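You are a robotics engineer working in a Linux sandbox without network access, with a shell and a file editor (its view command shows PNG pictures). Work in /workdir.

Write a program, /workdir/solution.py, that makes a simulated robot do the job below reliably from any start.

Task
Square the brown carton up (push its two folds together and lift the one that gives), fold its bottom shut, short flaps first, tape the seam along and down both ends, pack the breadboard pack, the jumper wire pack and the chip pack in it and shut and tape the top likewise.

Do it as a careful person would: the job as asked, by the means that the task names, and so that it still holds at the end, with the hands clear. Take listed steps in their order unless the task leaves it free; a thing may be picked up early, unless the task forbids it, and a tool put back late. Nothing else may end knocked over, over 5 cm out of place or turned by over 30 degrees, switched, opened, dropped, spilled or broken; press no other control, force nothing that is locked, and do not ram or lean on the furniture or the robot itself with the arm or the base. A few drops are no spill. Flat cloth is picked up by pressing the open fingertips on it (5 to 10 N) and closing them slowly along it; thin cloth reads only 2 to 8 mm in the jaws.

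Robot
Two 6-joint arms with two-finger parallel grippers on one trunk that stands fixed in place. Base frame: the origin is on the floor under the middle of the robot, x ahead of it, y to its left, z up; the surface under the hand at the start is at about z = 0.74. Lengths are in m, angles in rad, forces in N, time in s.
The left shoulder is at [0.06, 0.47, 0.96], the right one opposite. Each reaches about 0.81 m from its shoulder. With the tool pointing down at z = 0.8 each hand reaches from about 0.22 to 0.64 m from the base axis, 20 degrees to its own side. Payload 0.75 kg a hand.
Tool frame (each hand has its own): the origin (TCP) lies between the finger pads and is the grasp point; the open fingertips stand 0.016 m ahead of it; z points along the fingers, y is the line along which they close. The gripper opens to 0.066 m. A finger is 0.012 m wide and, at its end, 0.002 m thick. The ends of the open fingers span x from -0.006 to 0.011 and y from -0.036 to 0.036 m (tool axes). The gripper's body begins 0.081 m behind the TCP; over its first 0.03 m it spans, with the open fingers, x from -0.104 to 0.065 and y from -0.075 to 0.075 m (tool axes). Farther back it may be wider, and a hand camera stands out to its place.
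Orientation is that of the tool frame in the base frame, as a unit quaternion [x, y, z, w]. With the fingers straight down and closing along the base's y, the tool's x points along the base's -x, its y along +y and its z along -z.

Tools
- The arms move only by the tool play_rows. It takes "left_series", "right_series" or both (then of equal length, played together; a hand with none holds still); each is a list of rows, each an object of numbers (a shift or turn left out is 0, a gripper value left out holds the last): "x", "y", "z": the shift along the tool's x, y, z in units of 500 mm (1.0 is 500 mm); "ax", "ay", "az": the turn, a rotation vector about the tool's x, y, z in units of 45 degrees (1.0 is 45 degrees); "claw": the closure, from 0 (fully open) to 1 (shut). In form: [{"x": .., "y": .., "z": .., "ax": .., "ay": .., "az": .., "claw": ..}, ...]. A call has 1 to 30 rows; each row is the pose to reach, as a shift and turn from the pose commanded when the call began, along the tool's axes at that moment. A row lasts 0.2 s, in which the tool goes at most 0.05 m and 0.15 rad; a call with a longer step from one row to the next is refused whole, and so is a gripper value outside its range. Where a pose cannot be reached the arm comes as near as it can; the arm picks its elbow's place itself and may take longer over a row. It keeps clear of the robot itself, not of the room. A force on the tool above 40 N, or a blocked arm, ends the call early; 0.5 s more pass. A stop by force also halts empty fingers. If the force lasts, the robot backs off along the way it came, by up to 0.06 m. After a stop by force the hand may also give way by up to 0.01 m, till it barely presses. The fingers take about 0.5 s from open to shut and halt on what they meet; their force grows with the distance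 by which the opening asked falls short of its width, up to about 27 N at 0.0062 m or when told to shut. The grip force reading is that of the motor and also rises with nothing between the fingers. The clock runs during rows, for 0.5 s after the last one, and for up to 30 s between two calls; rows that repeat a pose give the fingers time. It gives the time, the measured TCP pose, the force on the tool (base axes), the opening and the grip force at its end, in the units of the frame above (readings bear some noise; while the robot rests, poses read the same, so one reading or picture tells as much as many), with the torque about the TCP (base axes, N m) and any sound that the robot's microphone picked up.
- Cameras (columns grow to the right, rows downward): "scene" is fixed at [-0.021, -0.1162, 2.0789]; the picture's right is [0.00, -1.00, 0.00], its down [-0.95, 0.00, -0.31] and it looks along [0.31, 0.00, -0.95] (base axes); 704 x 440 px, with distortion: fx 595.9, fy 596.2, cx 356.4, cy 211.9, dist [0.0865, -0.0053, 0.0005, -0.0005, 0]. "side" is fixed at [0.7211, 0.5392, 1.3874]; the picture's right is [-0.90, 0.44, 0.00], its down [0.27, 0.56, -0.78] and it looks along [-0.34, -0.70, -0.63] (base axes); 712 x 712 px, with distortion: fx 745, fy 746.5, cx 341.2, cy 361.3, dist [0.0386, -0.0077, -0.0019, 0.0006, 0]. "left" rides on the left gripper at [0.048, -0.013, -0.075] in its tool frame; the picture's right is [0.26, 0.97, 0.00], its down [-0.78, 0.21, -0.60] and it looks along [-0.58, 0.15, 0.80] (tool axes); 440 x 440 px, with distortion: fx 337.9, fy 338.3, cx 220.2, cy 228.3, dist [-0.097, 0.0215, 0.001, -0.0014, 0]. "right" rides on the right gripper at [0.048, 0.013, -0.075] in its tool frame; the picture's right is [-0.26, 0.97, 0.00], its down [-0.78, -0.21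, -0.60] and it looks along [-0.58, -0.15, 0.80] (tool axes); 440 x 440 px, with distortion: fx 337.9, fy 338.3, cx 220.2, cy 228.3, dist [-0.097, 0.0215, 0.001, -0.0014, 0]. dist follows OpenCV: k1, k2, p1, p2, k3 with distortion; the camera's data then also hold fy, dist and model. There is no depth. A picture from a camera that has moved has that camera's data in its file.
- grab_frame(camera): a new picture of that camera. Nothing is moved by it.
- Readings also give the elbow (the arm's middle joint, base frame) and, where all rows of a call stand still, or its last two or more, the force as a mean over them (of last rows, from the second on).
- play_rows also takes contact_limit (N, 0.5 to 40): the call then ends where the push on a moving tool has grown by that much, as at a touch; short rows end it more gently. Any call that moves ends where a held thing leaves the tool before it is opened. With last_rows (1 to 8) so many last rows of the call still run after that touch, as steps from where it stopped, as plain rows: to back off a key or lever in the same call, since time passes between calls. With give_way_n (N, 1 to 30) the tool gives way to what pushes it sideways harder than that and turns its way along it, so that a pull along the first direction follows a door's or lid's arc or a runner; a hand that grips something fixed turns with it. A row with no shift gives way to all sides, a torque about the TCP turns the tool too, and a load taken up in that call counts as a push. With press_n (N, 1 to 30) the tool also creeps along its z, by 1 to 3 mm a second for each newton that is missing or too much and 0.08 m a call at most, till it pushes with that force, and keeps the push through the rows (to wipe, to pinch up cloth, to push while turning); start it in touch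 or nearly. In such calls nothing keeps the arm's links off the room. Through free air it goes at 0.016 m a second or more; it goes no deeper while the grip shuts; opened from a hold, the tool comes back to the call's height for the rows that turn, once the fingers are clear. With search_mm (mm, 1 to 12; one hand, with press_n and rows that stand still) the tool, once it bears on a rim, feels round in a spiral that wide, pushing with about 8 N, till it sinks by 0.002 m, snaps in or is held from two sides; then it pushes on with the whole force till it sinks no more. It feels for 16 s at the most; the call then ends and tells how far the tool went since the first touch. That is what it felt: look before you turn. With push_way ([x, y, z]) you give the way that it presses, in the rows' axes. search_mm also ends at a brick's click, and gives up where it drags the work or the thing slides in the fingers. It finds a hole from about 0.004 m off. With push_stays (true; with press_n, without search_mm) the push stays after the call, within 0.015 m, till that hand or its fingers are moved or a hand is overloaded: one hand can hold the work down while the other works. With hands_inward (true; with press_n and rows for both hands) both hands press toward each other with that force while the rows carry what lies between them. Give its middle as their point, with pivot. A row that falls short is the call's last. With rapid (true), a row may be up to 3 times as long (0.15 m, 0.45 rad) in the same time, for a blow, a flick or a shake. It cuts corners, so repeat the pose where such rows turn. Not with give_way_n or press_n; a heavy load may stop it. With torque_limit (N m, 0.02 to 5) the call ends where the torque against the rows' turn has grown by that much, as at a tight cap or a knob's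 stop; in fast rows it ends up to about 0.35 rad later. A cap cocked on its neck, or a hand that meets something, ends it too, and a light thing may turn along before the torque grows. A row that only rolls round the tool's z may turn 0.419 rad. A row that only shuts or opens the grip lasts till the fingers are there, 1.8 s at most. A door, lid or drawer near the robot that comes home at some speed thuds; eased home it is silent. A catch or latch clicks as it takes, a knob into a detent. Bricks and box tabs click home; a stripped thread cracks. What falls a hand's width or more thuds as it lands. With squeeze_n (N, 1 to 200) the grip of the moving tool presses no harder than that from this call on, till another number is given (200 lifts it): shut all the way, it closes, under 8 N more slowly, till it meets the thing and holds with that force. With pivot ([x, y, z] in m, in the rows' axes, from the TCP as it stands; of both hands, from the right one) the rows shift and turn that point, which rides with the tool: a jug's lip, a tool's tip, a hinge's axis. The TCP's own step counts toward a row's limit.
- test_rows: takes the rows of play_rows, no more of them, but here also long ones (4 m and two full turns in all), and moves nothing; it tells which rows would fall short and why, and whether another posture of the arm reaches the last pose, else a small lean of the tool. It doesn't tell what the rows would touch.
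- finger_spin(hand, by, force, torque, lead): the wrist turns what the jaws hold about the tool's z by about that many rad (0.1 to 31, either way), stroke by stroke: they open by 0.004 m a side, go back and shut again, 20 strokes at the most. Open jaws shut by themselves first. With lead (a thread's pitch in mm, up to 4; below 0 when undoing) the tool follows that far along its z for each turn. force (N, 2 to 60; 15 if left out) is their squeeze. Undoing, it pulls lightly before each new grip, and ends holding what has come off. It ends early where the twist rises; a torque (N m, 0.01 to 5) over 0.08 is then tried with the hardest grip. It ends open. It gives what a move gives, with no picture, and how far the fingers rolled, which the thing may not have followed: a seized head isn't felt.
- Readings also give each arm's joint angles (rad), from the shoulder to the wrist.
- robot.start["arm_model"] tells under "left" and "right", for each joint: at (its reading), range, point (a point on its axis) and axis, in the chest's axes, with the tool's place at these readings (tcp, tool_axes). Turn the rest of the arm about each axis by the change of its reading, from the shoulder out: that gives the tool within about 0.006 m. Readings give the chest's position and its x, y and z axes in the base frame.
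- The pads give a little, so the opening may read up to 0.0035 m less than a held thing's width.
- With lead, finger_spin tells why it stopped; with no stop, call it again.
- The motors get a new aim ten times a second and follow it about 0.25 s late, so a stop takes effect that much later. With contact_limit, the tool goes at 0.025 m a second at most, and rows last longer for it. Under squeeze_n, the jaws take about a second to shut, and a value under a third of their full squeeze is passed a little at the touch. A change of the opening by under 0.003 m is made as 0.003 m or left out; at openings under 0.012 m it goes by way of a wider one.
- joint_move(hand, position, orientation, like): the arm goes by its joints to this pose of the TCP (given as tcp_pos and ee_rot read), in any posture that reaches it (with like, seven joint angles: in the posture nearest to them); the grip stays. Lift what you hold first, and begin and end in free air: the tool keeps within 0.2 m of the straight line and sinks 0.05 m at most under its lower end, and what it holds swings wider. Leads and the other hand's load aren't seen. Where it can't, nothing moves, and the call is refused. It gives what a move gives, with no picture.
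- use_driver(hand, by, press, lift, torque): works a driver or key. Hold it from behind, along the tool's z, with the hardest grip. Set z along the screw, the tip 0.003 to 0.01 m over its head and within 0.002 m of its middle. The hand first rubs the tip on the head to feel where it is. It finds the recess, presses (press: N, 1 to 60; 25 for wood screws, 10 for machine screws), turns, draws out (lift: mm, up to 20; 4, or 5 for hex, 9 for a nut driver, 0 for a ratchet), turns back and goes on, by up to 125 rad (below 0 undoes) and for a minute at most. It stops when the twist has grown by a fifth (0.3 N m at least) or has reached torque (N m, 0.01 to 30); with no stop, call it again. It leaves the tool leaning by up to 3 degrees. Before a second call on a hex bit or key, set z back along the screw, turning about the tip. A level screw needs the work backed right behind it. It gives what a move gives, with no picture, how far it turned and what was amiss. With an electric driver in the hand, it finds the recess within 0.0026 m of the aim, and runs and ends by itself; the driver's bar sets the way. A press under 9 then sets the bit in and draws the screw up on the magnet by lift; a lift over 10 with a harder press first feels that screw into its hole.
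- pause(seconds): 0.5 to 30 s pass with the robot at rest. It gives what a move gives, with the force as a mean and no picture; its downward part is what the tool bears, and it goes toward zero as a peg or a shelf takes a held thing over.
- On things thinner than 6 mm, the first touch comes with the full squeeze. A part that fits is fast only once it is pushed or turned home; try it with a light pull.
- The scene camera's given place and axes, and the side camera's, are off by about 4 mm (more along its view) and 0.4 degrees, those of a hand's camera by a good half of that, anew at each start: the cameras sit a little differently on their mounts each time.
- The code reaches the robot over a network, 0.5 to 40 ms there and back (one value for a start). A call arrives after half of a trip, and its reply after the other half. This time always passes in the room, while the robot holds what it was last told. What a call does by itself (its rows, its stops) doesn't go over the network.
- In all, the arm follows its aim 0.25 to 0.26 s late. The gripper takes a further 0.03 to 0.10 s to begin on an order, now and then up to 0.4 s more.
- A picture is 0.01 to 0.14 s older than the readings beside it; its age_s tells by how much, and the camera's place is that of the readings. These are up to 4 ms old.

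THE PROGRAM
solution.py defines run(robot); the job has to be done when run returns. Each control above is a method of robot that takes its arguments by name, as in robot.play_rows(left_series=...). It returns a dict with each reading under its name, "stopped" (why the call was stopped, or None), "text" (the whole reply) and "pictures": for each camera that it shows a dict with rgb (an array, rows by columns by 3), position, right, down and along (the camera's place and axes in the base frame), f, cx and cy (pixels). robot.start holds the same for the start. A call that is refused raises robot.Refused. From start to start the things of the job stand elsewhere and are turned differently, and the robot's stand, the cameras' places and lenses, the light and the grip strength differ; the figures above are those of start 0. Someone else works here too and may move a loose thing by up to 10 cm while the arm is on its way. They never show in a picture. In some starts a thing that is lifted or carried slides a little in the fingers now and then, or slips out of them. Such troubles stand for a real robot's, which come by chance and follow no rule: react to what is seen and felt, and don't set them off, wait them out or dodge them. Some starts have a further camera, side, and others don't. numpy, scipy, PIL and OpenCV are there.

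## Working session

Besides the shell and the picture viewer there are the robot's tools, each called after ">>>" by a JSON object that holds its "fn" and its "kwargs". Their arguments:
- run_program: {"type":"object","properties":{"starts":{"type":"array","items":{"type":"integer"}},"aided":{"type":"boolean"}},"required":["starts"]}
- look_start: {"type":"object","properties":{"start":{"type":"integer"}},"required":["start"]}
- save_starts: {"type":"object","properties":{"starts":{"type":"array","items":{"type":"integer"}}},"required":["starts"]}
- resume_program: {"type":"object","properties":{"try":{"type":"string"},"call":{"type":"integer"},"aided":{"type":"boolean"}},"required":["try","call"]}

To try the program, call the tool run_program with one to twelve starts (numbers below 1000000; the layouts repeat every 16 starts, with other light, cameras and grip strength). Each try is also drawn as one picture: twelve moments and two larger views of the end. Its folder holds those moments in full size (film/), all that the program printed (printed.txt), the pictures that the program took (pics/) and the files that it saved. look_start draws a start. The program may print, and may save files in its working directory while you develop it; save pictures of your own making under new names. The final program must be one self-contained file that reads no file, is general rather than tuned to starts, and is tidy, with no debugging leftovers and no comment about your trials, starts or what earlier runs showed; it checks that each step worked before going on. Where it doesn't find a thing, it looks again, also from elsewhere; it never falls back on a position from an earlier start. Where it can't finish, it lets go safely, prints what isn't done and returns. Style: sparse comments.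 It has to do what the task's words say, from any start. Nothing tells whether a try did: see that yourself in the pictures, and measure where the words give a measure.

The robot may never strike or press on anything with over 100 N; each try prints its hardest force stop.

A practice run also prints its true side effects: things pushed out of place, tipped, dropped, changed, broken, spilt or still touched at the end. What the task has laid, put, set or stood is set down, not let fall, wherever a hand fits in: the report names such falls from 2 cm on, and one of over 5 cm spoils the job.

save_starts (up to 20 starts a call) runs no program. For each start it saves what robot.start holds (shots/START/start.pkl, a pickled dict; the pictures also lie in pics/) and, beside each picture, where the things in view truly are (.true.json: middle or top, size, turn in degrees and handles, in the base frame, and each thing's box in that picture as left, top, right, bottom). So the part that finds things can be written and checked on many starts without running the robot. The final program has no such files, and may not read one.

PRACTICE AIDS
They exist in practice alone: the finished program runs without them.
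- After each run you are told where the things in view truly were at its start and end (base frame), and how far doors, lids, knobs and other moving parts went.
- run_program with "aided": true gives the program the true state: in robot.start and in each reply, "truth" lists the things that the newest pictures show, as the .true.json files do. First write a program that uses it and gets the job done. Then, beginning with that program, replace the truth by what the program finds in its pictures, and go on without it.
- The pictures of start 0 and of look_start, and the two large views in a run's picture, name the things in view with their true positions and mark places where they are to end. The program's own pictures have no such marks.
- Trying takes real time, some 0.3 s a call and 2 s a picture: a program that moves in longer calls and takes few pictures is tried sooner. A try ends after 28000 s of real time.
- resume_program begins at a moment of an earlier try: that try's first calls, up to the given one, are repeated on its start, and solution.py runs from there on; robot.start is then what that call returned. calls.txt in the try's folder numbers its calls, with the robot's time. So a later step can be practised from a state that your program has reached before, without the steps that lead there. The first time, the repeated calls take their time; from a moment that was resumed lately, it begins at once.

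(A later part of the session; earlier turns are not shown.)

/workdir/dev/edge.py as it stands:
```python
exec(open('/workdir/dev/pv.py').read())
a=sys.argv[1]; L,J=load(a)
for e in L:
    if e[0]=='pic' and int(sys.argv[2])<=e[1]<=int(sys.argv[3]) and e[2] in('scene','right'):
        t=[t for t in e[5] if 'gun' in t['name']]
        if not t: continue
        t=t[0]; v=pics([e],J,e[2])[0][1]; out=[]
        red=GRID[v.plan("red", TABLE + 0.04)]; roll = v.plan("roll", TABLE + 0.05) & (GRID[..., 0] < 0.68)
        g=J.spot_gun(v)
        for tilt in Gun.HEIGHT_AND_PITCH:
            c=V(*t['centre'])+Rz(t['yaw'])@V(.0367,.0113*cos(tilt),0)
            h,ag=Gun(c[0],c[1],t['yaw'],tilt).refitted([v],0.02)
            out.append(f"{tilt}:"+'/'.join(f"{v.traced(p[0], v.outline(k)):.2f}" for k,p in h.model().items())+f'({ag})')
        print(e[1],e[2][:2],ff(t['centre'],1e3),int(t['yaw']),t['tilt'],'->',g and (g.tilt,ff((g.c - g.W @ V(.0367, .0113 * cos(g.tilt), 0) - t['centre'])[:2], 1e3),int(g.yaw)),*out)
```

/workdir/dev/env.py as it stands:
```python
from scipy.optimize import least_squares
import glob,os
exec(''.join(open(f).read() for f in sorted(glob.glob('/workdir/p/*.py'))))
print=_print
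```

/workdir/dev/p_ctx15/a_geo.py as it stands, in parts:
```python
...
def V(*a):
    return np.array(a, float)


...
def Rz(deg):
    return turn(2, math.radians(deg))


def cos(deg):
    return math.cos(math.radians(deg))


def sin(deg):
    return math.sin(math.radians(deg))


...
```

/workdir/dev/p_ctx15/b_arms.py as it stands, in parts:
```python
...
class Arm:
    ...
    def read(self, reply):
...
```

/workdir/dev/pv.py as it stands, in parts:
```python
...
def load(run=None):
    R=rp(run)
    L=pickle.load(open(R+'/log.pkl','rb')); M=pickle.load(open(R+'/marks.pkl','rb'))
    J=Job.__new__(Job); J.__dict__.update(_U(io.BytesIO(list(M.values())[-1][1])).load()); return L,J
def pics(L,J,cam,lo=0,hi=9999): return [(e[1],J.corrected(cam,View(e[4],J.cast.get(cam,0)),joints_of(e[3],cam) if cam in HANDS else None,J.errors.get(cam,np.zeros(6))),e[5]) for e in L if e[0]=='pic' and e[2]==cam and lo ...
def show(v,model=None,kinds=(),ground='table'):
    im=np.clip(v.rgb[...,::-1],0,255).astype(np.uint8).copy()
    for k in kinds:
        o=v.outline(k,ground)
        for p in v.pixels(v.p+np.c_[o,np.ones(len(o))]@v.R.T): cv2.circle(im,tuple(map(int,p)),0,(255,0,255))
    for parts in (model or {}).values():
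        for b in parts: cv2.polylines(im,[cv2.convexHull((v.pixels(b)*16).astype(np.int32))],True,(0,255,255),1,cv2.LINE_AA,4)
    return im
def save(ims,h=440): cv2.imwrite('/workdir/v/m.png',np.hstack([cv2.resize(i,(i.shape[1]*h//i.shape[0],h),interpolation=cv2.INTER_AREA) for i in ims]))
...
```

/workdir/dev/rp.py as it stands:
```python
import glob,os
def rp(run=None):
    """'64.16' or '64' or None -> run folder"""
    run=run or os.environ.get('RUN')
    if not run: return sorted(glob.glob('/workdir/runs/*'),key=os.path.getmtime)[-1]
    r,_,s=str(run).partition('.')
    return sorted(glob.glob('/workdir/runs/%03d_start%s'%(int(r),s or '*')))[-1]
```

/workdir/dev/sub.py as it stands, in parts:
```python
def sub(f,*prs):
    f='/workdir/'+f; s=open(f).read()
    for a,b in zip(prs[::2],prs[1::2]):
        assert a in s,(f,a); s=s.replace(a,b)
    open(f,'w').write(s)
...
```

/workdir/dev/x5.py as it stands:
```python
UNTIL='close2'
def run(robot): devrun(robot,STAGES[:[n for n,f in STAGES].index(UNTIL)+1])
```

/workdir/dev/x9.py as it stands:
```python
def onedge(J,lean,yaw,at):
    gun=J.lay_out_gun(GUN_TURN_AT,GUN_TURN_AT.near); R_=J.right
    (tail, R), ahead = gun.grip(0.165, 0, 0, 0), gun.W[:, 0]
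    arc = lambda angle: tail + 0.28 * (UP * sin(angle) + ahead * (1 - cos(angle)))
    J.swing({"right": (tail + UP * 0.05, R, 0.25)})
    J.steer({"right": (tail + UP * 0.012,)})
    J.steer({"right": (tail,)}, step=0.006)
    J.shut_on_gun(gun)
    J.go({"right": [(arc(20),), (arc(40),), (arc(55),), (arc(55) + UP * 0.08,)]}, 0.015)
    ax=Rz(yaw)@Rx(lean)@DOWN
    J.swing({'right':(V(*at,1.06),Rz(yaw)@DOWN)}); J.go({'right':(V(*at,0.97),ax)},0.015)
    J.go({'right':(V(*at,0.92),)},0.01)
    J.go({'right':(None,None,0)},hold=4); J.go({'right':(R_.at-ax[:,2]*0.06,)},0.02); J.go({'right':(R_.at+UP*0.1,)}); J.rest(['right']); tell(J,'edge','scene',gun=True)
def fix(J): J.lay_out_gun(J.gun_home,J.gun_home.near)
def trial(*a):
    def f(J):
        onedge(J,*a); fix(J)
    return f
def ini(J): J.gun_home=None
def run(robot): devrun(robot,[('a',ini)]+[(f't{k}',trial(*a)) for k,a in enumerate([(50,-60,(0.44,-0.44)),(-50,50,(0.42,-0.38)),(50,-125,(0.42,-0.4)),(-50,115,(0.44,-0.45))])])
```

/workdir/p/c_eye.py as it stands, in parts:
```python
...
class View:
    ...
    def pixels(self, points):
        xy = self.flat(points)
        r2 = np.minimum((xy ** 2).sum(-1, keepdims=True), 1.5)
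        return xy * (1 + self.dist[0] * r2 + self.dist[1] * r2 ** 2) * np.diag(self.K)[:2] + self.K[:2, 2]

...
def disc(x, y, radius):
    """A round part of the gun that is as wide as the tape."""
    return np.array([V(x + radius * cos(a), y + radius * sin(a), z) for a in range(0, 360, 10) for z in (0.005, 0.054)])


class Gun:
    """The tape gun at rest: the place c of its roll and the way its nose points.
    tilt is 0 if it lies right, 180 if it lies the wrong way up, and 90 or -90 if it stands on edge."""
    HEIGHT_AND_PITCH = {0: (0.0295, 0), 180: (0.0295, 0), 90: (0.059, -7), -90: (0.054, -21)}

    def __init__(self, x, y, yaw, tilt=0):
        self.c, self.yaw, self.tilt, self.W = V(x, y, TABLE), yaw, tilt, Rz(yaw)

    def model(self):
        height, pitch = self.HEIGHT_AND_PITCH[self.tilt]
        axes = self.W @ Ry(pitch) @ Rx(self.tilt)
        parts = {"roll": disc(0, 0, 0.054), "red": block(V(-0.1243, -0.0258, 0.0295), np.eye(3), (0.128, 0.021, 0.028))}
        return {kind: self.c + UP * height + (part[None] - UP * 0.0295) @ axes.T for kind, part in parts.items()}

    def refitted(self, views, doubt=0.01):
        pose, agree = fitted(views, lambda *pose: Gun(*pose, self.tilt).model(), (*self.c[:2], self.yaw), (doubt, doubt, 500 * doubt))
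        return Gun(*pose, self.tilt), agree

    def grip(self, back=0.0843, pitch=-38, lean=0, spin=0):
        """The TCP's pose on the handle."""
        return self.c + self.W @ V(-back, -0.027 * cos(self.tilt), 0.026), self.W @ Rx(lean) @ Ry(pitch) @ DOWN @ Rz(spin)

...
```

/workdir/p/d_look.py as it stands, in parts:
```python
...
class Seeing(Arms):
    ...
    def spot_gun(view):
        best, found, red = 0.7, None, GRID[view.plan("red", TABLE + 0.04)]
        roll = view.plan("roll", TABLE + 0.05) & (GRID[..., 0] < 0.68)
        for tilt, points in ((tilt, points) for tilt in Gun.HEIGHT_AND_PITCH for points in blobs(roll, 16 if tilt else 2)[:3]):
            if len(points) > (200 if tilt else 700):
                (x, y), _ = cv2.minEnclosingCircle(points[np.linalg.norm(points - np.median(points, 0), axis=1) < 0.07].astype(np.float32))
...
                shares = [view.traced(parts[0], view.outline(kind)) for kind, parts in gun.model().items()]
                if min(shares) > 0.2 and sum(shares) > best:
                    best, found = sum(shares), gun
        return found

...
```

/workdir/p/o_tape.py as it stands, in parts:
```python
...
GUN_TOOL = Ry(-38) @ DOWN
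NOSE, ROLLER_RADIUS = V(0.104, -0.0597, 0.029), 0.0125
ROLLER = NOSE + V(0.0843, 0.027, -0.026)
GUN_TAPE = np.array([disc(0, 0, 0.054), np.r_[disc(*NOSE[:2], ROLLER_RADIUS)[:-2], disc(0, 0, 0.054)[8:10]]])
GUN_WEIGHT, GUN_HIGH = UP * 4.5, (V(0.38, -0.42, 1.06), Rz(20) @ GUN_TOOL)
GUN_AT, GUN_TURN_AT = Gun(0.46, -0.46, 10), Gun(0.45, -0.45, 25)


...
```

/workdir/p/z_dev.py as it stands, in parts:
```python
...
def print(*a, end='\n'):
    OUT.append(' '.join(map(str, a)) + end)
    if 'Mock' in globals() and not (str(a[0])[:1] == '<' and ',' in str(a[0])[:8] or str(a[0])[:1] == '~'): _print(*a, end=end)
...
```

>>> {"fn": "resume_program", "kwargs": {"try": "088_start52", "call": 216, "aided": true}}

```text
start 52: the program ran to its end; ended at 725 s after 313 calls; force stops 0; side effects: kit gun is still touched; picture: runs/094_start52/film.png
truly, at the start (base frame, m): brown carton middle [0.365, -0.11, 0.742], turned -90.0 degrees; breadboard pack middle [0.568, 0.031, 0.75], turned -20.0 degrees; brown carton inside top [0.32, -0.11, 0.813], turned -90.0 degrees; jumper wire pack middle [0.395, 0.143, 0.753], turned -43.0 degrees; chip pack middle [0.402, 0.057, 0.752], turned -173.0 degrees; brown carton back wall middle [0.365, -0.25, 0.751], turned to 178.0 degrees (shut 90.0, open 0.0); brown carton back bottom flap middle [0.279, -0.25, 0.751], turned to 0.0 degrees (shut 90.0, open 0.0); brown carton back top flap middle [0.451, -0.25, 0.751], turned to 0.0 degrees (shut 90.0, open 0.0); brown carton left wall middle [0.365, -0.08, 0.748], turned to 2.0 degrees (shut 90.0, open 0.0); brown carton front bottom flap middle [0.279, -0.11, 0.742], turned to 0.0 degrees (shut 90.0, open 0.0); brown carton left bottom flap middle [0.283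, -0.08, 0.748], turned to 0.0 degrees (shut 90.0, open 0.0); brown carton front top flap middle [0.451, -0.11, 0.742], turned to 0.0 degrees (shut 90.0, open 0.0); brown carton left top flap middle [0.447, -0.08, 0.748], turned to 0.0 degrees (shut 90.0, open 0.0); red tape gun middle [0.414, -0.461, 0.769], turned 10.0 degrees; red meter lead middle [0.57, 0.408, 0.806]; black meter lead middle [0.577, 0.406, 0.806]
truly, at the end (base frame, m): brown carton middle [0.266, -0.078, 0.861], turned -89.0 degrees; breadboard pack middle [0.374, 0.56, 0.81], turned 0.0 degrees; brown carton inside top [0.338, -0.077, 0.906], turned -89.0 degrees; jumper wire pack middle [0.376, 0.475, 0.813], turned -1.0 degrees; chip pack middle [0.371, 0.391, 0.812], turned -180.0 degrees; red tape gun middle [0.409, -0.443, 0.917], turned -131.0 degrees; brown carton right bottom flap middle [0.34, -0.149, 0.922], turned to 66.9 degrees (shut 90.0, open 0.0); brown carton right wall middle [0.34, -0.182, 0.861], turned to 87.2 degrees (shut 90.0, open 0.0); brown carton left bottom flap middle [0.335, -0.011, 0.923], turned to 66.1 degrees (shut 90.0, open 0.0); brown carton left wall middle [0.336, 0.022, 0.861], turned to 87.2 degrees (shut 90.0, open 0.0); brown carton back bottom flap middle [0.41, -0.082, 0.948], turned to 0.0 degrees (shut 90.0, open 0.0); brown carton right top flap middle [0.339, -0.182, 0.779], turned to -0.0 degrees (shut 90.0, open 0.0); brown carton front bottom flap middle [0.266, -0.078, 0.948], turned to 0.1 degrees (shut 90.0, open 0.0); brown carton back wall middle [0.41, -0.082, 0.861], turned to 92.8 degrees (shut 90.0, open 0.0); brown carton left top flap middle [0.336, 0.022, 0.779], turned to 0.0 degrees (shut 90.0, open 0.0); brown carton back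 top flap middle [0.41, -0.082, 0.775], turned to -0.0 degrees (shut 90.0, open 0.0)
truly, parts that move: brown carton back wall turns from 90 (shut) to 0 (open) degrees: 178 at the start, 92.8 to 178 on the way, 92.8 at the end; brown carton back bottom flap turns from 90 (shut) to 0 (open) degrees: 0 at the start, 0 to 0 on the way, 0 at the end; brown carton back top flap turns from 90 (shut) to 0 (open) degrees: 0 at the start, 0 to 0 on the way, -0 at the end; brown carton left wall turns from 90 (shut) to 0 (open) degrees: 2 at the start, 2 to 87.2 on the way, 87.2 at the end; brown carton front bottom flap turns from 90 (shut) to 0 (open) degrees: 0 at the start, 0 to 0.1 on the way, 0.1 at the end; brown carton left bottom flap turns from 90 (shut) to 0 (open) degrees: 0 at the start, 0 to 66.1 on the way, 66.1 at the end; brown carton front top flap turns from 90 (shut) to 0 (open) degrees: 0 at the start, 0 to 1.5 on the way, 1.5 at the end; brown carton left top flap turns from 90 (shut) to 0 (open) degrees: 0 at the start, 0 to 0 on the way, 0 at the end
EXC Trouble('the right arm cannot reach [ 0.42  -0.4    0.997]') [('f', 1988), ('onedge', 1982), ('go', 335), ('play', 286), ('order', 239)] call 529
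```

```bash
cd /workdir && cat runs/094_start52/dev.txt | cut -c1-170 | sed -E 's/[a-z]+f=[0-9]+ //g' | head -70
```

```text
== a 216
== t0 216
<gun@219> ('450,-445', 'y11 s0') true 414,-461,769 y10 t0 err 2,-2
moved 228
<gun@231> ('447,-452', 'y25 s0') true 418,-476,769 y25 t0 err 1,-2
<edge@244> lw=87 | 266,-78,861 y-89 t90 
<gun@247> ('608,-494', 'y17 s180') true 568,-497,767 y19 t176 err 1,3
moved 256
<gun@259> ('449,-450', 'y24 s180') true 411,-457,767 y25 t176 err -0,3
turned 270
<gun@273> ('424,-406', 'y24 s0') true 393,-430,769 y24 t0 err 2,-2
moved 282
<gun@285> ('450,-445', 'y11 s0') true 414,-462,769 y11 t0 err 2,-2
== t1 285
<gun@288> ('450,-445', 'y11 s0') true 414,-462,769 y11 t0 err 3,-2
moved 297
<gun@300> ('449,-452', 'y25 s0') true 419,-476,769 y24 t0 err 1,-2
<edge@313> lw=87 | 266,-78,861 y-89 t90 | 451,-343,789 y-37 t90 
<gun@324> None true 451,-343,789 y-37 t90 err None
<gun@332> None true 451,-343,789 y-37 t90 err None
nudged 362
<gun@373> None true 428,-415,789 y-45 t90 err None
<gun@384> None true 428,-415,789 y-45 t90 err None
nudged 415
<gun@419> None true 404,-480,789 y-60 t90 err None
<gun@423> None true 404,-480,789 y-60 t90 err None
nudged 455
<gun@458> ('417,-515', 'y-66 s90') true 401,-481,789 y-62 t90 err 1,-1
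moved 467
<gun@470> ('467,-471', 'y20 s180') true 428,-475,767 y21 t176 err 0,2
moved 479
<gun@482> ('449,-450', 'y24 s180') true 412,-457,767 y25 t176 err -1,2
turned 493
<gun@496> ('427,-406', 'y24 s0') true 397,-430,769 y24 t0 err 1,-2
moved 505
<gun@508> ('453,-445', 'y11 s0') true 416,-461,769 y11 t0 err 3,-2
== t2 508
<gun@511> ('452,-445', 'y11 s0') true 416,-461,769 y11 t0 err 2,-2
moved 520
<gun@523> ('449,-452', 'y25 s0') true 419,-476,769 y24 t0 err 2,-1
EXC Trouble('the right arm cannot reach [ 0.42  -0.4    0.997]') [('f', 1988), ('onedge', 1982), ('go', 335), ('play', 286), ('order', 239)] call 529
```

```bash
cd /workdir && python3 dev/edge.py 94.52 313 460 | uniq -f1 | head -24; python3 - <<'E'
exec(open('/workdir/dev/pv.py').read())
L,J=load('94.52')
P=[(n,v,t) for c in('scene','right') for n,v,t in pics(L,J,c,419,458)]
t=[x for x in P[0][2] if 'gun' in x['name']][0]; print(t)
ims=[]
for n,v,T in P:
    if n in (456,458):
        t=[x for x in T if 'gun' in x['name']][0]
        c=V(*t['centre'])+Rz(t['yaw'])@V(.0367,0,0); im=show(v,Gun(*c[:2],t['yaw'],-90).model())
        ims.append(im[130:330,440:640] if im.shape[1]>500 else im)
save(ims,380)
E
```

```text
313 sc 451,-343,789 -37 90 -> None 0:0.03/0.42(72) 180:0.16/0.51(102) 90:0.34/0.50(120) -90:0.33/0.51(126)
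314 sc 451,-343,789 -37 90 -> None 0:0.03/0.41(66) 180:0.16/0.49(92) 90:0.36/0.42(106) -90:0.33/0.45(115)
316 ri 451,-343,789 -37 90 -> None 0:0.13/0.00(22) 180:0.03/0.00(7) 90:0.13/0.00(32) -90:0.13/0.00(32)
317 sc 451,-343,789 -37 90 -> None 0:0.03/0.41(68) 180:0.16/0.45(90) 90:0.34/0.43(106) -90:0.32/0.44(111)
319 ri 451,-343,789 -37 90 -> None 0:0.01/0.36(86) 180:0.00/0.50(138) 90:0.18/0.25(107) -90:0.19/0.65(236)
320 sc 451,-343,789 -37 90 -> None 0:0.03/0.41(75) 180:0.16/0.46(94) 90:0.34/0.44(127) -90:0.32/0.53(128)
322 ri 451,-343,789 -37 90 -> None 0:0.00/0.48(229) 180:0.00/0.45(186) 90:0.00/0.48(121) -90:0.00/0.46(121)
323 sc 451,-343,789 -37 90 -> None 0:0.00/0.43(62) 180:0.00/0.36(56) 90:0.03/0.44(67) -90:0.00/0.49(79)
325 sc 451,-343,789 -37 90 -> None 0:0.03/0.39(67) 180:0.16/0.49(92) 90:0.35/0.44(104) -90:0.34/0.48(114)
327 ri 451,-343,789 -37 90 -> None 0:0.11/0.00(18) 180:0.02/0.00(4) 90:0.12/0.00(33) -90:0.12/0.00(34)
328 sc 451,-343,789 -37 90 -> (-90, '66,-46', -36) 0:0.03/0.39(74) 180:0.16/0.49(103) 90:0.35/0.43(117) -90:0.33/0.45(129)
331 ri 451,-343,789 -37 90 -> None 0:0.15/0.00(51) 180:0.07/0.09(63) 90:0.13/0.03(53) -90:0.26/0.12(148)
334 sc 451,-343,789 -37 90 -> None 0:0.03/0.42(69) 180:0.17/0.48(100) 90:0.36/0.44(111) -90:0.34/0.48(122)
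336 ri 451,-343,789 -37 90 -> None 0:0.07/0.06(31) 180:0.09/0.54(165) 90:0.30/0.12(119) -90:0.32/0.56(241)
363 sc 428,-415,789 -45 90 -> None 0:0.04/0.33(62) 180:0.13/0.45(96) 90:0.31/0.42(108) -90:0.30/0.41(119)
365 ri 428,-415,789 -45 90 -> None 0:0.13/0.00(54) 180:0.13/0.15(105) 90:0.12/0.03(62) -90:0.13/0.21(119)
366 sc 428,-415,789 -45 90 -> None 0:0.03/0.33(54) 180:0.14/0.45(95) 90:0.28/0.43(109) -90:0.30/0.43(116)
368 ri 428,-415,789 -45 90 -> None 0:0.02/0.30(78) 180:0.00/0.49(158) 90:0.23/0.21(141) -90:0.22/0.51(254)
369 sc 428,-415,789 -45 90 -> None 0:0.03/0.45(78) 180:0.15/0.51(105) 90:0.31/0.46(112) -90:0.33/0.50(129)
371 ri 428,-415,789 -45 90 -> None 0:0.00/0.24(53) 180:0.00/0.22(42) 90:0.00/0.28(88) -90:0.00/0.27(89)
372 sc 428,-415,789 -45 90 -> None 0:0.03/0.36(67) 180:0.05/0.29(56) 90:0.19/0.33(96) -90:0.20/0.32(93)
374 sc 428,-415,789 -45 90 -> None 0:0.03/0.38(66) 180:0.14/0.45(93) 90:0.32/0.43(103) -90:0.31/0.42(118)
376 ri 428,-415,789 -45 90 -> None 0:0.12/0.00(55) 180:0.12/0.16(104) 90:0.11/0.04(58) -90:0.12/0.22(118)
377 sc 428,-415,789 -45 90 -> None 0:0.04/0.36(61) 180:0.14/0.45(92) 90:0.30/0.44(101) -90:0.30/0.42(115)
{'name': 'red tape gun', 'centre': [0.404, -0.48, 0.789], 'size': [0.307, 0.125, 0.058], 'yaw': -60.0, 'tilt': 90, 'foot_top_z': [0.676, 0.903], 'handles': [[0.357, -0.399, 0.772]]}
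```

View /workdir/v/m.png

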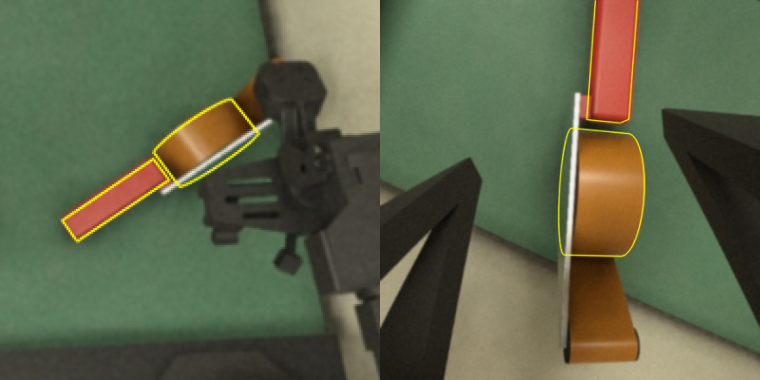

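```bash
cd /workdir && python3 - <<'E'
exec(open('dev/sub.py').read())
sub('p/d_look.py','''                covered = lambda yaw: (np.abs((red - (x, y)) @ Rz(yaw)[:2, :2] + (0.125, 0.026 * cos(tilt))) < (0.06, 0.015)).all(1).sum()
                gun = Gun(x, y, max(range(-180, 180, 5), key=covered), tilt).refitted([view], 0.02)[0]
''','''                backs = (0, 0.015, 0.03, 0.045) if tilt == -90 else (0,)
                guesses = [Gun(x - back * cos(yaw), y - back * sin(yaw), yaw, tilt) for back in backs for yaw in range(-180, 180, 5)]
                covered = lambda gun: (np.abs((red - gun.grip(0.125)[0][:2]) @ gun.W[:2, :2]) < (0.06, 0.015)).all(1).sum()
                gun = max(guesses, key=covered).refitted([view], 0.02)[0]
''')
E
python3 dev/edge.py 94.52 313 460 | uniq -f1 | cut -c1-56 | paste - - | head -24
```

```text
313 sc 451,-343,789 -37 90 -> (-90, '7,-3', -38) 0:0.03/	314 sc 451,-343,789 -37 90 -> None 0:0.03/0.41(66) 180:0
316 ri 451,-343,789 -37 90 -> None 0:0.13/0.00(22) 180:0	317 sc 451,-343,789 -37 90 -> None 0:0.03/0.41(68) 180:0
319 ri 451,-343,789 -37 90 -> None 0:0.01/0.36(86) 180:0	320 sc 451,-343,789 -37 90 -> (-90, '0,1', -36) 0:0.03/0
322 ri 451,-343,789 -37 90 -> None 0:0.00/0.48(229) 180:	323 sc 451,-343,789 -37 90 -> None 0:0.00/0.43(62) 180:0
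325 sc 451,-343,789 -37 90 -> (-90, '1,2', -37) 0:0.03/0	327 ri 451,-343,789 -37 90 -> None 0:0.11/0.00(18) 180:0
328 sc 451,-343,789 -37 90 -> (-90, '7,-3', -38) 0:0.03/	331 ri 451,-343,789 -37 90 -> None 0:0.15/0.00(51) 180:0
334 sc 451,-343,789 -37 90 -> (-90, '1,2', -37) 0:0.03/0	336 ri 451,-343,789 -37 90 -> None 0:0.07/0.06(31) 180:0
363 sc 428,-415,789 -45 90 -> None 0:0.04/0.33(62) 180:0	365 ri 428,-415,789 -45 90 -> None 0:0.13/0.00(54) 180:0
366 sc 428,-415,789 -45 90 -> None 0:0.03/0.33(54) 180:0	368 ri 428,-415,789 -45 90 -> None 0:0.02/0.30(78) 180:0
369 sc 428,-415,789 -45 90 -> None 0:0.03/0.45(78) 180:0	371 ri 428,-415,789 -45 90 -> None 0:0.00/0.24(53) 180:0
372 sc 428,-415,789 -45 90 -> None 0:0.03/0.36(67) 180:0	374 sc 428,-415,789 -45 90 -> None 0:0.03/0.38(66) 180:0
376 ri 428,-415,789 -45 90 -> None 0:0.12/0.00(55) 180:0	377 sc 428,-415,789 -45 90 -> None 0:0.04/0.36(61) 180:0
379 ri 428,-415,789 -45 90 -> None 0:0.02/0.23(59) 180:0	380 sc 428,-415,789 -45 90 -> (90, '59,-52', -46) 0:0.04
383 ri 428,-415,789 -45 90 -> None 0:0.03/0.00(9) 180:0.	386 sc 428,-415,789 -45 90 -> (-90, '7,-3', -45) 0:0.03/
388 ri 428,-415,789 -45 90 -> None 0:0.06/0.06(32) 180:0	416 sc 404,-480,789 -60 90 -> (-90, '2,2', -60) 0:0.04/0
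418 ri 404,-480,789 -60 90 -> None 0:0.06/0.03(22) 180:0	420 sc 404,-480,789 -60 90 -> (-90, '2,2', -60) 0:0.04/0
422 ri 404,-480,789 -60 90 -> None 0:0.05/0.00(13) 180:0	425 sc 404,-480,789 -60 90 -> (-90, '2,2', -60) 0:0.04/0
427 ri 404,-480,789 -60 90 -> None 0:0.15/0.13(74) 180:0	456 sc 401,-481,789 -62 90 -> (-90, '2,2', -62) 0:0.04/0
458 ri 401,-481,789 -62 90 -> None 0:0.06/0.02(19) 180:0	
```

```bash
cd /workdir && python3 dev/edge.py 94.52 416 460 | uniq -f1 | sed -E 's/ 0:.* 90:/ 90:/'; python3 - <<'E'
exec(open('/workdir/dev/pv.py').read())
L,J=load('94.52')
ims=[]
for c,n in (('scene',314),('scene',363),('right',418)):
    n,v,T=pics(L,J,c,n,n)[0]
    t=[x for x in T if 'gun' in x['name']][0]
    c=V(*t['centre'])+Rz(t['yaw'])@V(.0367,0,0); im=show(v,Gun(*c[:2],t['yaw'],-90).model(),('roll','red'))
    p=v.pixels(V(*t['centre'])[None])[0].astype(int)
    ims.append(im[p[1]-80:p[1]+80,p[0]-80:p[0]+80] if im.shape[1]>500 else im)
save(ims,380)
E
```

```text
416 sc 404,-480,789 -60 90 -> (-90, '2,2', -60) 90:0.29/0.61(141) -90:0.29/0.55(137)
418 ri 404,-480,789 -60 90 -> None 90:0.28/0.06(122) -90:0.32/0.26(191)
420 sc 404,-480,789 -60 90 -> (-90, '2,2', -60) 90:0.33/0.62(149) -90:0.33/0.55(147)
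422 ri 404,-480,789 -60 90 -> None 90:0.26/0.07(110) -90:0.31/0.28(193)
425 sc 404,-480,789 -60 90 -> (-90, '2,2', -60) 90:0.30/0.61(140) -90:0.32/0.51(140)
427 ri 404,-480,789 -60 90 -> None 90:0.36/0.12(163) -90:0.36/0.58(343)
456 sc 401,-481,789 -62 90 -> (-90, '2,2', -62) 90:0.34/0.61(151) -90:0.35/0.51(147)
458 ri 401,-481,789 -62 90 -> None 90:0.26/0.10(119) -90:0.31/0.35(202)
```

View /workdir/v/m.png

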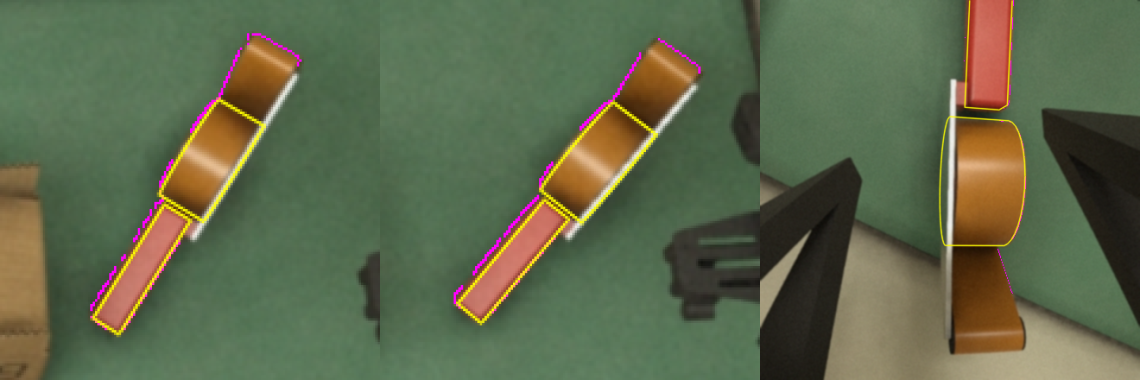

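```bash
cd /workdir && python3 - <<'E'
exec(open('dev/sub.py').read())
sub('p/d_look.py','''                backs = (0, 0.015, 0.03, 0.045) if tilt == -90 else (0,)
                guesses = [Gun(x - back * cos(yaw), y - back * sin(yaw), yaw, tilt) for back in backs for yaw in range(-180, 180, 5)]
''','''                back = 0.025 * (tilt == -90)
                guesses = [Gun(x - back * cos(yaw), y - back * sin(yaw), yaw, tilt) for yaw in range(-180, 180, 5)]
''')
sub('p/c_eye.py','''        parts = {"roll": disc(0, 0, 0.054), "red"''','''        roll = np.vstack(GUN_TAPE) if self.tilt == -90 else GUN_TAPE[0]
        parts = {"roll": roll, "red"''','''class Gun:
''','''NOSE, ROLLER_RADIUS = V(0.104, -0.0597, 0.029), 0.0125
GUN_TAPE = np.array([disc(0, 0, 0.054), np.r_[disc(*NOSE[:2], ROLLER_RADIUS)[:-2], disc(0, 0, 0.054)[8:10]]])


class Gun:
''')
sub('p/o_tape.py','NOSE, ROLLER_RADIUS = V(0.104, -0.0597, 0.029), 0.0125\n','','GUN_TAPE = np.array([disc(0, 0, 0.054), np.r_[disc(*NOSE[:2], ROLLER_RADIUS)[:-2], disc(0, 0, 0.054)[8:10]]])\n','')
E
python3 dev/edge.py 94.52 313 460 | uniq -f1 | sed -E 's/ 0:.* -90:/ -90:/' | cut -c1-70 | paste - - | head -24
```

```text
313 sc 451,-343,789 -37 90 -> (-90, '1,2', -38) -90:0.51/0.51(181)	314 sc 451,-343,789 -37 90 -> (-90, '1,1', -38) -90:0.53/0.45(171)
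316 ri 451,-343,789 -37 90 -> None -90:0.10/0.00(32)	317 sc 451,-343,789 -37 90 -> (-90, '-1,-0', -36) -90:0.46/0.44(163)
319 ri 451,-343,789 -37 90 -> None -90:0.16/0.64(231)	320 sc 451,-343,789 -37 90 -> (-90, '-0,0', -36) -90:0.47/0.71(184)
322 ri 451,-343,789 -37 90 -> None -90:0.00/0.46(121)	323 sc 451,-343,789 -37 90 -> None -90:0.31/0.42(127)
325 sc 451,-343,789 -37 90 -> (-90, '1,1', -38) -90:0.46/0.49(167)	327 ri 451,-343,789 -37 90 -> None -90:0.09/0.00(34)
328 sc 451,-343,789 -37 90 -> (-90, '1,1', -38) -90:0.50/0.47(183)	331 ri 451,-343,789 -37 90 -> None -90:0.07/0.11(62)
334 sc 451,-343,789 -37 90 -> (-90, '1,1', -38) -90:0.51/0.48(177)	336 ri 451,-343,789 -37 90 -> None -90:0.18/0.56(211)
363 sc 428,-415,789 -45 90 -> (-90, '2,2', -46) -90:0.45/0.43(169)	365 ri 428,-415,789 -45 90 -> None -90:0.11/0.21(119)
366 sc 428,-415,789 -45 90 -> None -90:0.48/0.43(170)	368 ri 428,-415,789 -45 90 -> None -90:0.17/0.51(237)
369 sc 428,-415,789 -45 90 -> (-90, '2,2', -46) -90:0.48/0.50(186)	371 ri 428,-415,789 -45 90 -> None -90:0.00/0.27(89)
372 sc 428,-415,789 -45 90 -> None -90:0.35/0.34(153)	374 sc 428,-415,789 -45 90 -> (-90, '2,2', -46) -90:0.47/0.42(170)
376 ri 428,-415,789 -45 90 -> None -90:0.10/0.22(118)	377 sc 428,-415,789 -45 90 -> (-90, '2,2', -46) -90:0.46/0.43(168)
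379 ri 428,-415,789 -45 90 -> None -90:0.16/0.50(240)	380 sc 428,-415,789 -45 90 -> (-90, '2,2', -46) -90:0.49/0.49(188)
383 ri 428,-415,789 -45 90 -> None -90:0.17/0.04(87)	386 sc 428,-415,789 -45 90 -> (-90, '1,2', -46) -90:0.47/0.43(176)
388 ri 428,-415,789 -45 90 -> None -90:0.23/0.55(223)	416 sc 404,-480,789 -60 90 -> (-90, '0,2', -60) -90:0.23/0.61(168)
418 ri 404,-480,789 -60 90 -> None -90:0.16/0.26(153)	420 sc 404,-480,789 -60 90 -> (-90, '-0,2', -60) -90:0.24/0.62(168)
422 ri 404,-480,789 -60 90 -> None -90:0.15/0.28(155)	425 sc 404,-480,789 -60 90 -> (-90, '-0,2', -61) -90:0.23/0.62(162)
427 ri 404,-480,789 -60 90 -> None -90:0.19/0.58(315)	456 sc 401,-481,789 -62 90 -> (-90, '0,2', -63) -90:0.23/0.65(165)
458 ri 401,-481,789 -62 90 -> None -90:0.15/0.35(167)	
```

```bash
cd /workdir && sed -i 's/\[(50,-60,(0.44,-0.44)),.*\]/[(50,-110,(0.45,-0.42)),(50,-70,(0.46,-0.45))])])/; s/\[(.a.,ini)\]/[("a",fix)]/' dev/x9.py && tail -1 dev/x9.py && sed -i '$ s/\])\])\])$/])])/; $ s/\])\]))$/])])/' dev/x9.py && tail -1 dev/x9.py && ./mk dev/x9.py 94.52 312 a && python3 -c "compile(open('/workdir/solution.py').read(),'s','exec')"
```

```text
def run(robot): devrun(robot,[("a",fix)]+[(f't{k}',trial(*a)) for k,a in enumerate([(50,-110,(0.45,-0.42)),(50,-70,(0.46,-0.45))])]))
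def run(robot): devrun(robot,[("a",fix)]+[(f't{k}',trial(*a)) for k,a in enumerate([(50,-110,(0.45,-0.42)),(50,-70,(0.46,-0.45))])])
resume 094_start52 312
```

>>> {"fn": "resume_program", "kwargs": {"try": "094_start52", "call": 312, "aided": true}}

```text
start 52: the program ran to its end; ended at 565 s after 62 calls; force stops 0; side effects: kit gun is still touched; picture: runs/095_start52/film.png
truly, at the start (base frame, m): brown carton middle [0.365, -0.11, 0.742], turned -90.0 degrees; breadboard pack middle [0.568, 0.031, 0.75], turned -20.0 degrees; brown carton inside top [0.32, -0.11, 0.813], turned -90.0 degrees; jumper wire pack middle [0.395, 0.143, 0.753], turned -43.0 degrees; chip pack middle [0.402, 0.057, 0.752], turned -173.0 degrees; brown carton back wall middle [0.365, -0.25, 0.751], turned to 178.0 degrees (shut 90.0, open 0.0); brown carton back bottom flap middle [0.279, -0.25, 0.751], turned to 0.0 degrees (shut 90.0, open 0.0); brown carton back top flap middle [0.451, -0.25, 0.751], turned to 0.0 degrees (shut 90.0, open 0.0); brown carton left wall middle [0.365, -0.08, 0.748], turned to 2.0 degrees (shut 90.0, open 0.0); brown carton front bottom flap middle [0.279, -0.11, 0.742], turned to 0.0 degrees (shut 90.0, open 0.0); brown carton left bottom flap middle [0.283, -0.08, 0.748], turned to 0.0 degrees (shut 90.0, open 0.0); brown carton front top flap middle [0.451, -0.11, 0.742], turned to 0.0 degrees (shut 90.0, open 0.0); brown carton left top flap middle [0.447, -0.08, 0.748], turned to 0.0 degrees (shut 90.0, open 0.0); red tape gun middle [0.414, -0.461, 0.769], turned 10.0 degrees; red meter lead middle [0.57, 0.408, 0.806]; black meter lead middle [0.577, 0.406, 0.806]
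truly, at the end (base frame, m): brown carton middle [0.266, -0.078, 0.861], turned -89.0 degrees; breadboard pack middle [0.374, 0.56, 0.81], turned 0.0 degrees; brown carton inside top [0.338, -0.077, 0.906], turned -89.0 degrees; jumper wire pack middle [0.376, 0.475, 0.813], turned -1.0 degrees; chip pack middle [0.371, 0.391, 0.812], turned -180.0 degrees; red tape gun middle [0.452, -0.466, 0.919], turned -113.0 degrees; brown carton right bottom flap middle [0.34, -0.149, 0.922], turned to 66.9 degrees (shut 90.0, open 0.0); brown carton right wall middle [0.34, -0.182, 0.861], turned to 87.2 degrees (shut 90.0, open 0.0); brown carton left bottom flap middle [0.335, -0.011, 0.923], turned to 66.1 degrees (shut 90.0, open 0.0); brown carton left wall middle [0.336, 0.022, 0.861], turned to 87.2 degrees (shut 90.0, open 0.0); brown carton back bottom flap middle [0.41, -0.082, 0.948], turned to 0.0 degrees (shut 90.0, open 0.0); brown carton front bottom flap middle [0.266, -0.078, 0.948], turned to 0.1 degrees (shut 90.0, open 0.0); brown carton right top flap middle [0.339, -0.182, 0.779], turned to -0.0 degrees (shut 90.0, open 0.0); brown carton left top flap middle [0.336, 0.022, 0.779], turned to 0.0 degrees (shut 90.0, open 0.0); brown carton back wall middle [0.41, -0.082, 0.861], turned to 92.8 degrees (shut 90.0, open 0.0); red meter lead middle [0.57, 0.408, 0.806]
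truly, parts that move: brown carton back wall turns from 90 (shut) to 0 (open) degrees: 178 at the start, 92.8 to 178 on the way, 92.8 at the end; brown carton back bottom flap turns from 90 (shut) to 0 (open) degrees: 0 at the start, 0 to 0 on the way, 0 at the end; brown carton back top flap turns from 90 (shut) to 0 (open) degrees: 0 at the start, 0 to 0 on the way, -0 at the end; brown carton left wall turns from 90 (shut) to 0 (open) degrees: 2 at the start, 2 to 87.2 on the way, 87.2 at the end; brown carton front bottom flap turns from 90 (shut) to 0 (open) degrees: 0 at the start, 0 to 0.1 on the way, 0.1 at the end; brown carton left bottom flap turns from 90 (shut) to 0 (open) degrees: 0 at the start, 0 to 66.1 on the way, 66.1 at the end; brown carton front top flap turns from 90 (shut) to 0 (open) degrees: 0 at the start, 0 to 1.5 on the way, 1.5 at the end; brown carton left top flap turns from 90 (shut) to 0 (open) degrees: 0 at the start, 0 to 0 on the way, 0 at the end
EXC Trouble('the right arm cannot reach [ 0.45 -0.42  0.97]') [('f', 1993), ('onedge', 1987), ('go', 335), ('play', 286), ('order', 239)] call 374
```

```bash
cd /workdir && cat runs/095_start52/dev.txt | cut -c1-170 | sed -E 's/[a-z]+f=[0-9]+ //g' | head -70
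```

```text
== a 312
<gun@315> ('482,-365', 'y-38 s-90') true 451,-343,789 y-37 t90 err 1,0
moved 324
<gun@327> ('456,-466', 'y21 s180') true 418,-471,767 y23 t176 err -0,3
turned 338
<gun@341> ('435,-420', 'y22 s0') true 404,-442,769 y22 t0 err 2,-2
moved 350
<gun@353> ('450,-443', 'y11 s0') true 415,-460,769 y11 t0 err 2,-2
== t0 353
<gun@356> ('451,-444', 'y11 s0') true 415,-460,769 y11 t0 err 2,-2
moved 365
<gun@368> ('448,-452', 'y25 s0') true 418,-476,769 y25 t0 err 1,-1
EXC Trouble('the right arm cannot reach [ 0.45 -0.42  0.97]') [('f', 1993), ('onedge', 1987), ('go', 335), ('play', 286), ('order', 239)] call 374
```

```bash
cd /workdir && python3 dev/mock.py dev/x5.py 6 2>&1 | tail -5; ./mk dev/x5.py 88.54 close2
```

```text
6 t=769 calls 462 pics 97 Not 340,-135 38.0 Not 340,-135 38.0 clear_table:lplatform=-6@44 clear_table:lchip=-0@45 long:lbox=1@189 long:rbox=-2@202 end_strip:rlean=-48@240 end_strip:rsing=6@240 end_strip:hands=8@250 load2:lbox=-2@376 long2:lbox=1@463 long2:rbox=-2@476 end_strip2:rlean=-48@513 end_strip2:rsing=6@513 end_strip2:hands=5@523 end_strip2:rplatform=8@530
resume 088_start54 537
```

>>> {"fn": "resume_program", "kwargs": {"try": "088_start54", "call": 537, "aided": true}}

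```text
start 54: the program ran to its end; ended at 1105 s after 215 calls; force stops 0; side effects: none; picture: runs/096_start54/film.png
truly, at the start (base frame, m): brown carton middle [0.311, -0.117, 0.742], turned -91.0 degrees; breadboard pack middle [0.513, 0.094, 0.75], turned -108.0 degrees; brown carton inside top [0.267, -0.116, 0.813], turned -91.0 degrees; jumper wire pack middle [0.334, 0.111, 0.753], turned 100.0 degrees; chip pack middle [0.224, 0.051, 0.752], turned 103.0 degrees; brown carton left wall middle [0.312, -0.087, 0.748], turned to 2.0 degrees (shut 90.0, open 0.0); brown carton left top flap middle [0.394, -0.089, 0.748], turned to 0.0 degrees (shut 90.0, open 0.0); brown carton back top flap middle [0.395, -0.259, 0.751], turned to 0.0 degrees (shut 90.0, open 0.0); brown carton back wall middle [0.308, -0.257, 0.751], turned to 178.0 degrees (shut 90.0, open 0.0); brown carton left bottom flap middle [0.23, -0.085, 0.748], turned to 0.0 degrees (shut 90.0, open 0.0); brown carton front top flap middle [0.398, -0.119, 0.742], turned to 0.0 degrees (shut 90.0, open 0.0); brown carton front bottom flap middle [0.225, -0.115, 0.742], turned to 0.0 degrees (shut 90.0, open 0.0); brown carton back bottom flap middle [0.222, -0.255, 0.751], turned to 0.0 degrees (shut 90.0, open 0.0); red tape gun middle [0.502, -0.425, 0.769], turned 23.0 degrees; red meter lead middle [0.57, 0.408, 0.806]; black meter lead middle [0.577, 0.406, 0.806]
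truly, at the end (base frame, m): brown carton middle [0.392, -0.068, 0.792], turned -51.0 degrees; breadboard pack middle [0.354, -0.104, 0.753], turned 41.0 degrees; jumper wire pack middle [0.346, -0.109, 0.776], turned -140.0 degrees; chip pack middle [0.341, -0.114, 0.801], turned -141.0 degrees; brown carton right top flap middle [0.379, -0.167, 0.839], turned to 90.0 degrees (shut 90.0, open 0.0); brown carton back top flap middle [0.312, -0.14, 0.843], turned to 89.9 degrees (shut 90.0, open 0.0); brown carton back wall middle [0.284, -0.162, 0.792], turned to 92.3 degrees (shut 90.0, open 0.0); brown carton left top flap middle [0.298, -0.063, 0.839], turned to 90.0 degrees (shut 90.0, open 0.0); brown carton right wall middle [0.402, -0.194, 0.792], turned to 87.7 degrees (shut 90.0, open 0.0); brown carton left wall middle [0.274, -0.036, 0.792], turned to 87.7 degrees (shut 90.0, open 0.0); red tape gun middle [0.518, -0.423, 0.769], turned 17.0 degrees; red meter lead middle [0.57, 0.408, 0.806]; brown carton front top flap middle [0.365, -0.09, 0.843], turned to 90.3 degrees (shut 90.0, open 0.0); black meter lead middle [0.577, 0.406, 0.806]
truly, parts that move: brown carton left wall turns from 90 (shut) to 0 (open) degrees: 2 at the start, 2 to 135 on the way, 87.7 at the end; brown carton left top flap turns from 90 (shut) to 0 (open) degrees: 0 at the start, 0 to 131.6 on the way, 90 at the end; brown carton back top flap turns from 90 (shut) to 0 (open) degrees: 0 at the start, -1.6 to 90.3 on the way, 89.9 at the end; brown carton back wall turns from 90 (shut) to 0 (open) degrees: 178 at the start, 45 to 178 on the way, 92.3 at the end; brown carton left bottom flap turns from 90 (shut) to 0 (open) degrees: 0 at the start, 0 to 135.7 on the way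, 89.7 at the end; brown carton front top flap turns from 90 (shut) to 0 (open) degrees: 0 at the start, -1.4 to 90.4 on the way, 90.3 at the end; brown carton front bottom flap turns from 90 (shut) to 0 (open) degrees: 0 at the start, -0.4 to 90.4 on the way, 90 at the end; brown carton back bottom flap turns from 90 (shut) to 0 (open) degrees: 0 at the start, -0.5 to 90.4 on the way, 90 at the end
!!@648 the flap is not in the fingers [('seal', 1802), ('fold_long', 1405), ('pinch_flap', 1370)]
!!@666 the flap is not in the fingers [('seal', 1802), ('fold_long', 1405), ('pinch_flap', 1370)]
!!@684 the flap is not in the fingers [('seal', 1802), ('fold_long', 1405), ('pinch_flap', 1370)]
!!@702 the flap is not in the fingers [('seal', 1802), ('fold_long', 1405), ('pinch_flap', 1370)]
!!@720 the flap is not in the fingers [('seal', 1802), ('fold_long', 1405), ('pinch_flap', 1370)]
!!@738 the flap is not in the fingers [('seal', 1802), ('fold_long', 1405), ('pinch_flap', 1370)]
EXC Trouble('the tape does not cover the seam and both ends') [('<lambda>', 1948), ('close', 1816), ('until', 1758)] call 752
```

```bash
cd /workdir && cat runs/096_start54/dev.txt | grep -v "^    " | cut -c1-120 | sed -E 's/[a-z]+f=[0-9]+ //g' | head -50
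```

```text
== close2 537
[top] 338,-140 y37 s90 90,90,90,90 T.............. err -1,-0,0 <@579> lw=88 rt
<gun@582> ('540,-404', 'y20 s0') true 509,-425,769 y20 t0 err 0,-3
roller 1,0,-1
<-141,-47,-52@594> ro 8,-137,-35 sl 0,0,-1 e 5,4,12 P -0,-0,3 w20 | 1,-0,0 37
<-124,-47,-52@595> ro 5,-119,-47 sl 0,0,-1 e 0,4,-0 P -2,1,6 w20 | 1,-0,0 37
~<-120,-47,-52@596> ro 0,-117,-51 sl -1,-1,1 e 0,4,2 P -2,7,5 w24 | 1,-0,0 37
snap~<-116,-46,-52@597> ro 1,-118,-54 sl -2,-2,4 e 1,2,1 P -2,7,5 w28 | 1,-0,0 37
snap~<-114,-34,-52@598> ro -2,-117,-49 sl -4,-2,8 e -1,4,1 P -2,7,7 w39 | 1,-0,0 37
<-109,-20,-52@599> ro 0,-116,-40 sl -6,-4,12 e -1,1,-3 P -2,7,7 w55 | 1,-0,0 37
~<-108,-6,-52@600> ro 3,-116,-25 sl -9,-6,16 e 1,-2,-3 P -3,8,7 w70 | 1,-0,0 37
<-116,24,-28@601> ro 21,-100,34 sl -4,-1,6 e -0,-0,3 P -3,3,5 w36 | 1,-0,0 37
<-90,22,19@603> ro -7,-93,14 sl 1,-3,-1 e 0,-4,-1 P 3,-0,5 w17 | 1,-0,0 37
~<-90,12,18@604> ro -7,-93,13 sl -1,-4,0 e 5,-2,6 P 2,1,-6 w20 | 1,-0,0 37
~<-45,12,14@605> ro -10,-79,13 sl 0,-4,7 e 0,-10,1 P 1,2,-7 w36 | 1,-0,0 37
snap<30,12,12@611> ro -70,77,17 sl -3,-25,-2 e -8,9,-10 P 3,3,3 w20 | 1,-0,0 37
<96,12,14@612> ro -64,109,13 sl -2,-19,-1 e -6,7,-8 P 2,2,5 w20 | 1,-0,0 37
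<120,16,50@613> ro -31,125,13 sl -3,-10,-2 e 0,-1,4 P 2,4,4 w20 | 1,-0,0 37
<126,0,82@614> ro -30,123,-3 sl -3,-11,-2 e 1,-6,3 P 2,5,4 w20 | 1,-0,0 37
<124,-9,82@615> ro -31,126,-12 sl -3,-11,-2 e 1,-2,3 P -0,0,3 w20 | 1,-0,0 37
<120,-9,82@616> ro -36,117,-15 sl -0,-14,-3 e 4,-12,3 P 3,4,3 w24 | 0,-1,0 37
<108,-10,82@617> ro -62,118,-30 sl 4,-23,-6 e -1,-11,-4 P -4,-9,6 w32 | 0,-1,0 37
<108,-21,82@618> ro -62,117,-28 sl 5,-24,-7 e -1,-9,0 P -4,-9,6 w39 | 0,-1,0 37
<108,-34,82@619> ro -65,119,-33 sl 7,-28,-9 e -0,-8,4 P -4,-10,5 w39 | 1,-2,0 37
<108,-47,82@620> ro -68,118,-47 sl 7,-29,-8 e -1,-11,0 P -3,-9,5 w43 | 1,-2,0 37
<130,-38,66@621> ro -60,147,-39 sl 5,-26,-10 e -0,3,-1 P 2,5,3 w43 | 1,-2,0 37
<144,-20,54@622> ro -56,150,-25 sl 3,-24,-9 e -1,-3,-9 P -3,-4,6 w39 | 1,-2,0 37
<144,20,36@623> ro -42,153,17 sl -0,-18,-9 e 3,1,-2 P -2,-5,4 w39 | 1,-2,0 37
<144,70,15@624> ro -34,145,69 sl -3,-13,-7 e 1,5,1 P -1,-3,3 w32 | 1,-2,0 37
<-40,100,15@625> ro -22,-14,99 sl -5,-10,-4 e 3,-2,3 P -3,-1,3 w24 | 1,-2,0 37
[top] 340,-140 y37 s89 90,90,73,90 T#.......##.... err 1,-0,-0 <@644> lw=88 | 395,-94
Trying again: the flap is not in the fingers.
!!@648 the flap is not in the fingers [('seal', 1802), ('fold_long', 1405), ('pinch_flap', 1370)]
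[top] 339,-134 y37 s90 90,90,85,90 T#.......##.... err 0,-0,0 <@662> lw=88 | 395,-88,
Trying again: the flap is not in the fingers.
!!@666 the flap is not in the fingers [('seal', 1802), ('fold_long', 1405), ('pinch_flap', 1370)]
[top] 339,-130 y37 s89 90,90,87,90 T#.......###... err 1,-1,0 <@680> lw=88 | 394,-84,
Trying again: the flap is not in the fingers.
!!@684 the flap is not in the fingers [('seal', 1802), ('fold_long', 1405), ('pinch_flap', 1370)]
[top] 339,-126 y38 s89 90,90,86,90 T#.......##.... err 0,-0,-0 <@698> lw=88 | 394,-79
Trying again: the flap is not in the fingers.
!!@702 the flap is not in the fingers [('seal', 1802), ('fold_long', 1405), ('pinch_flap', 1370)]
[top] 339,-123 y38 s89 90,90,90,90 T#.......##.... err 1,-1,-0 <@716> lw=88 | 393,-76
Trying again: the flap is not in the fingers.
!!@720 the flap is not in the fingers [('seal', 1802), ('fold_long', 1405), ('pinch_flap', 1370)]
[top] 339,-120 y38 s88 90,90,89,90 T#.......##.... err 2,-1,0 <@734> lw=88 | 392,-72,
Trying again: the flap is not in the fingers.
!!@738 the flap is not in the fingers [('seal', 1802), ('fold_long', 1405), ('pinch_flap', 1370)]
[top] 338,-115 y39 s89 90,90,86,90 T#.......##.... err 0,0,0 <@752> lw=88 | 392,-68,792 y-51
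EXC Trouble('the tape does not cover the seam and both ends') [('<lambda>', 1948), ('close', 1816), ('until', 1758)] cal
```

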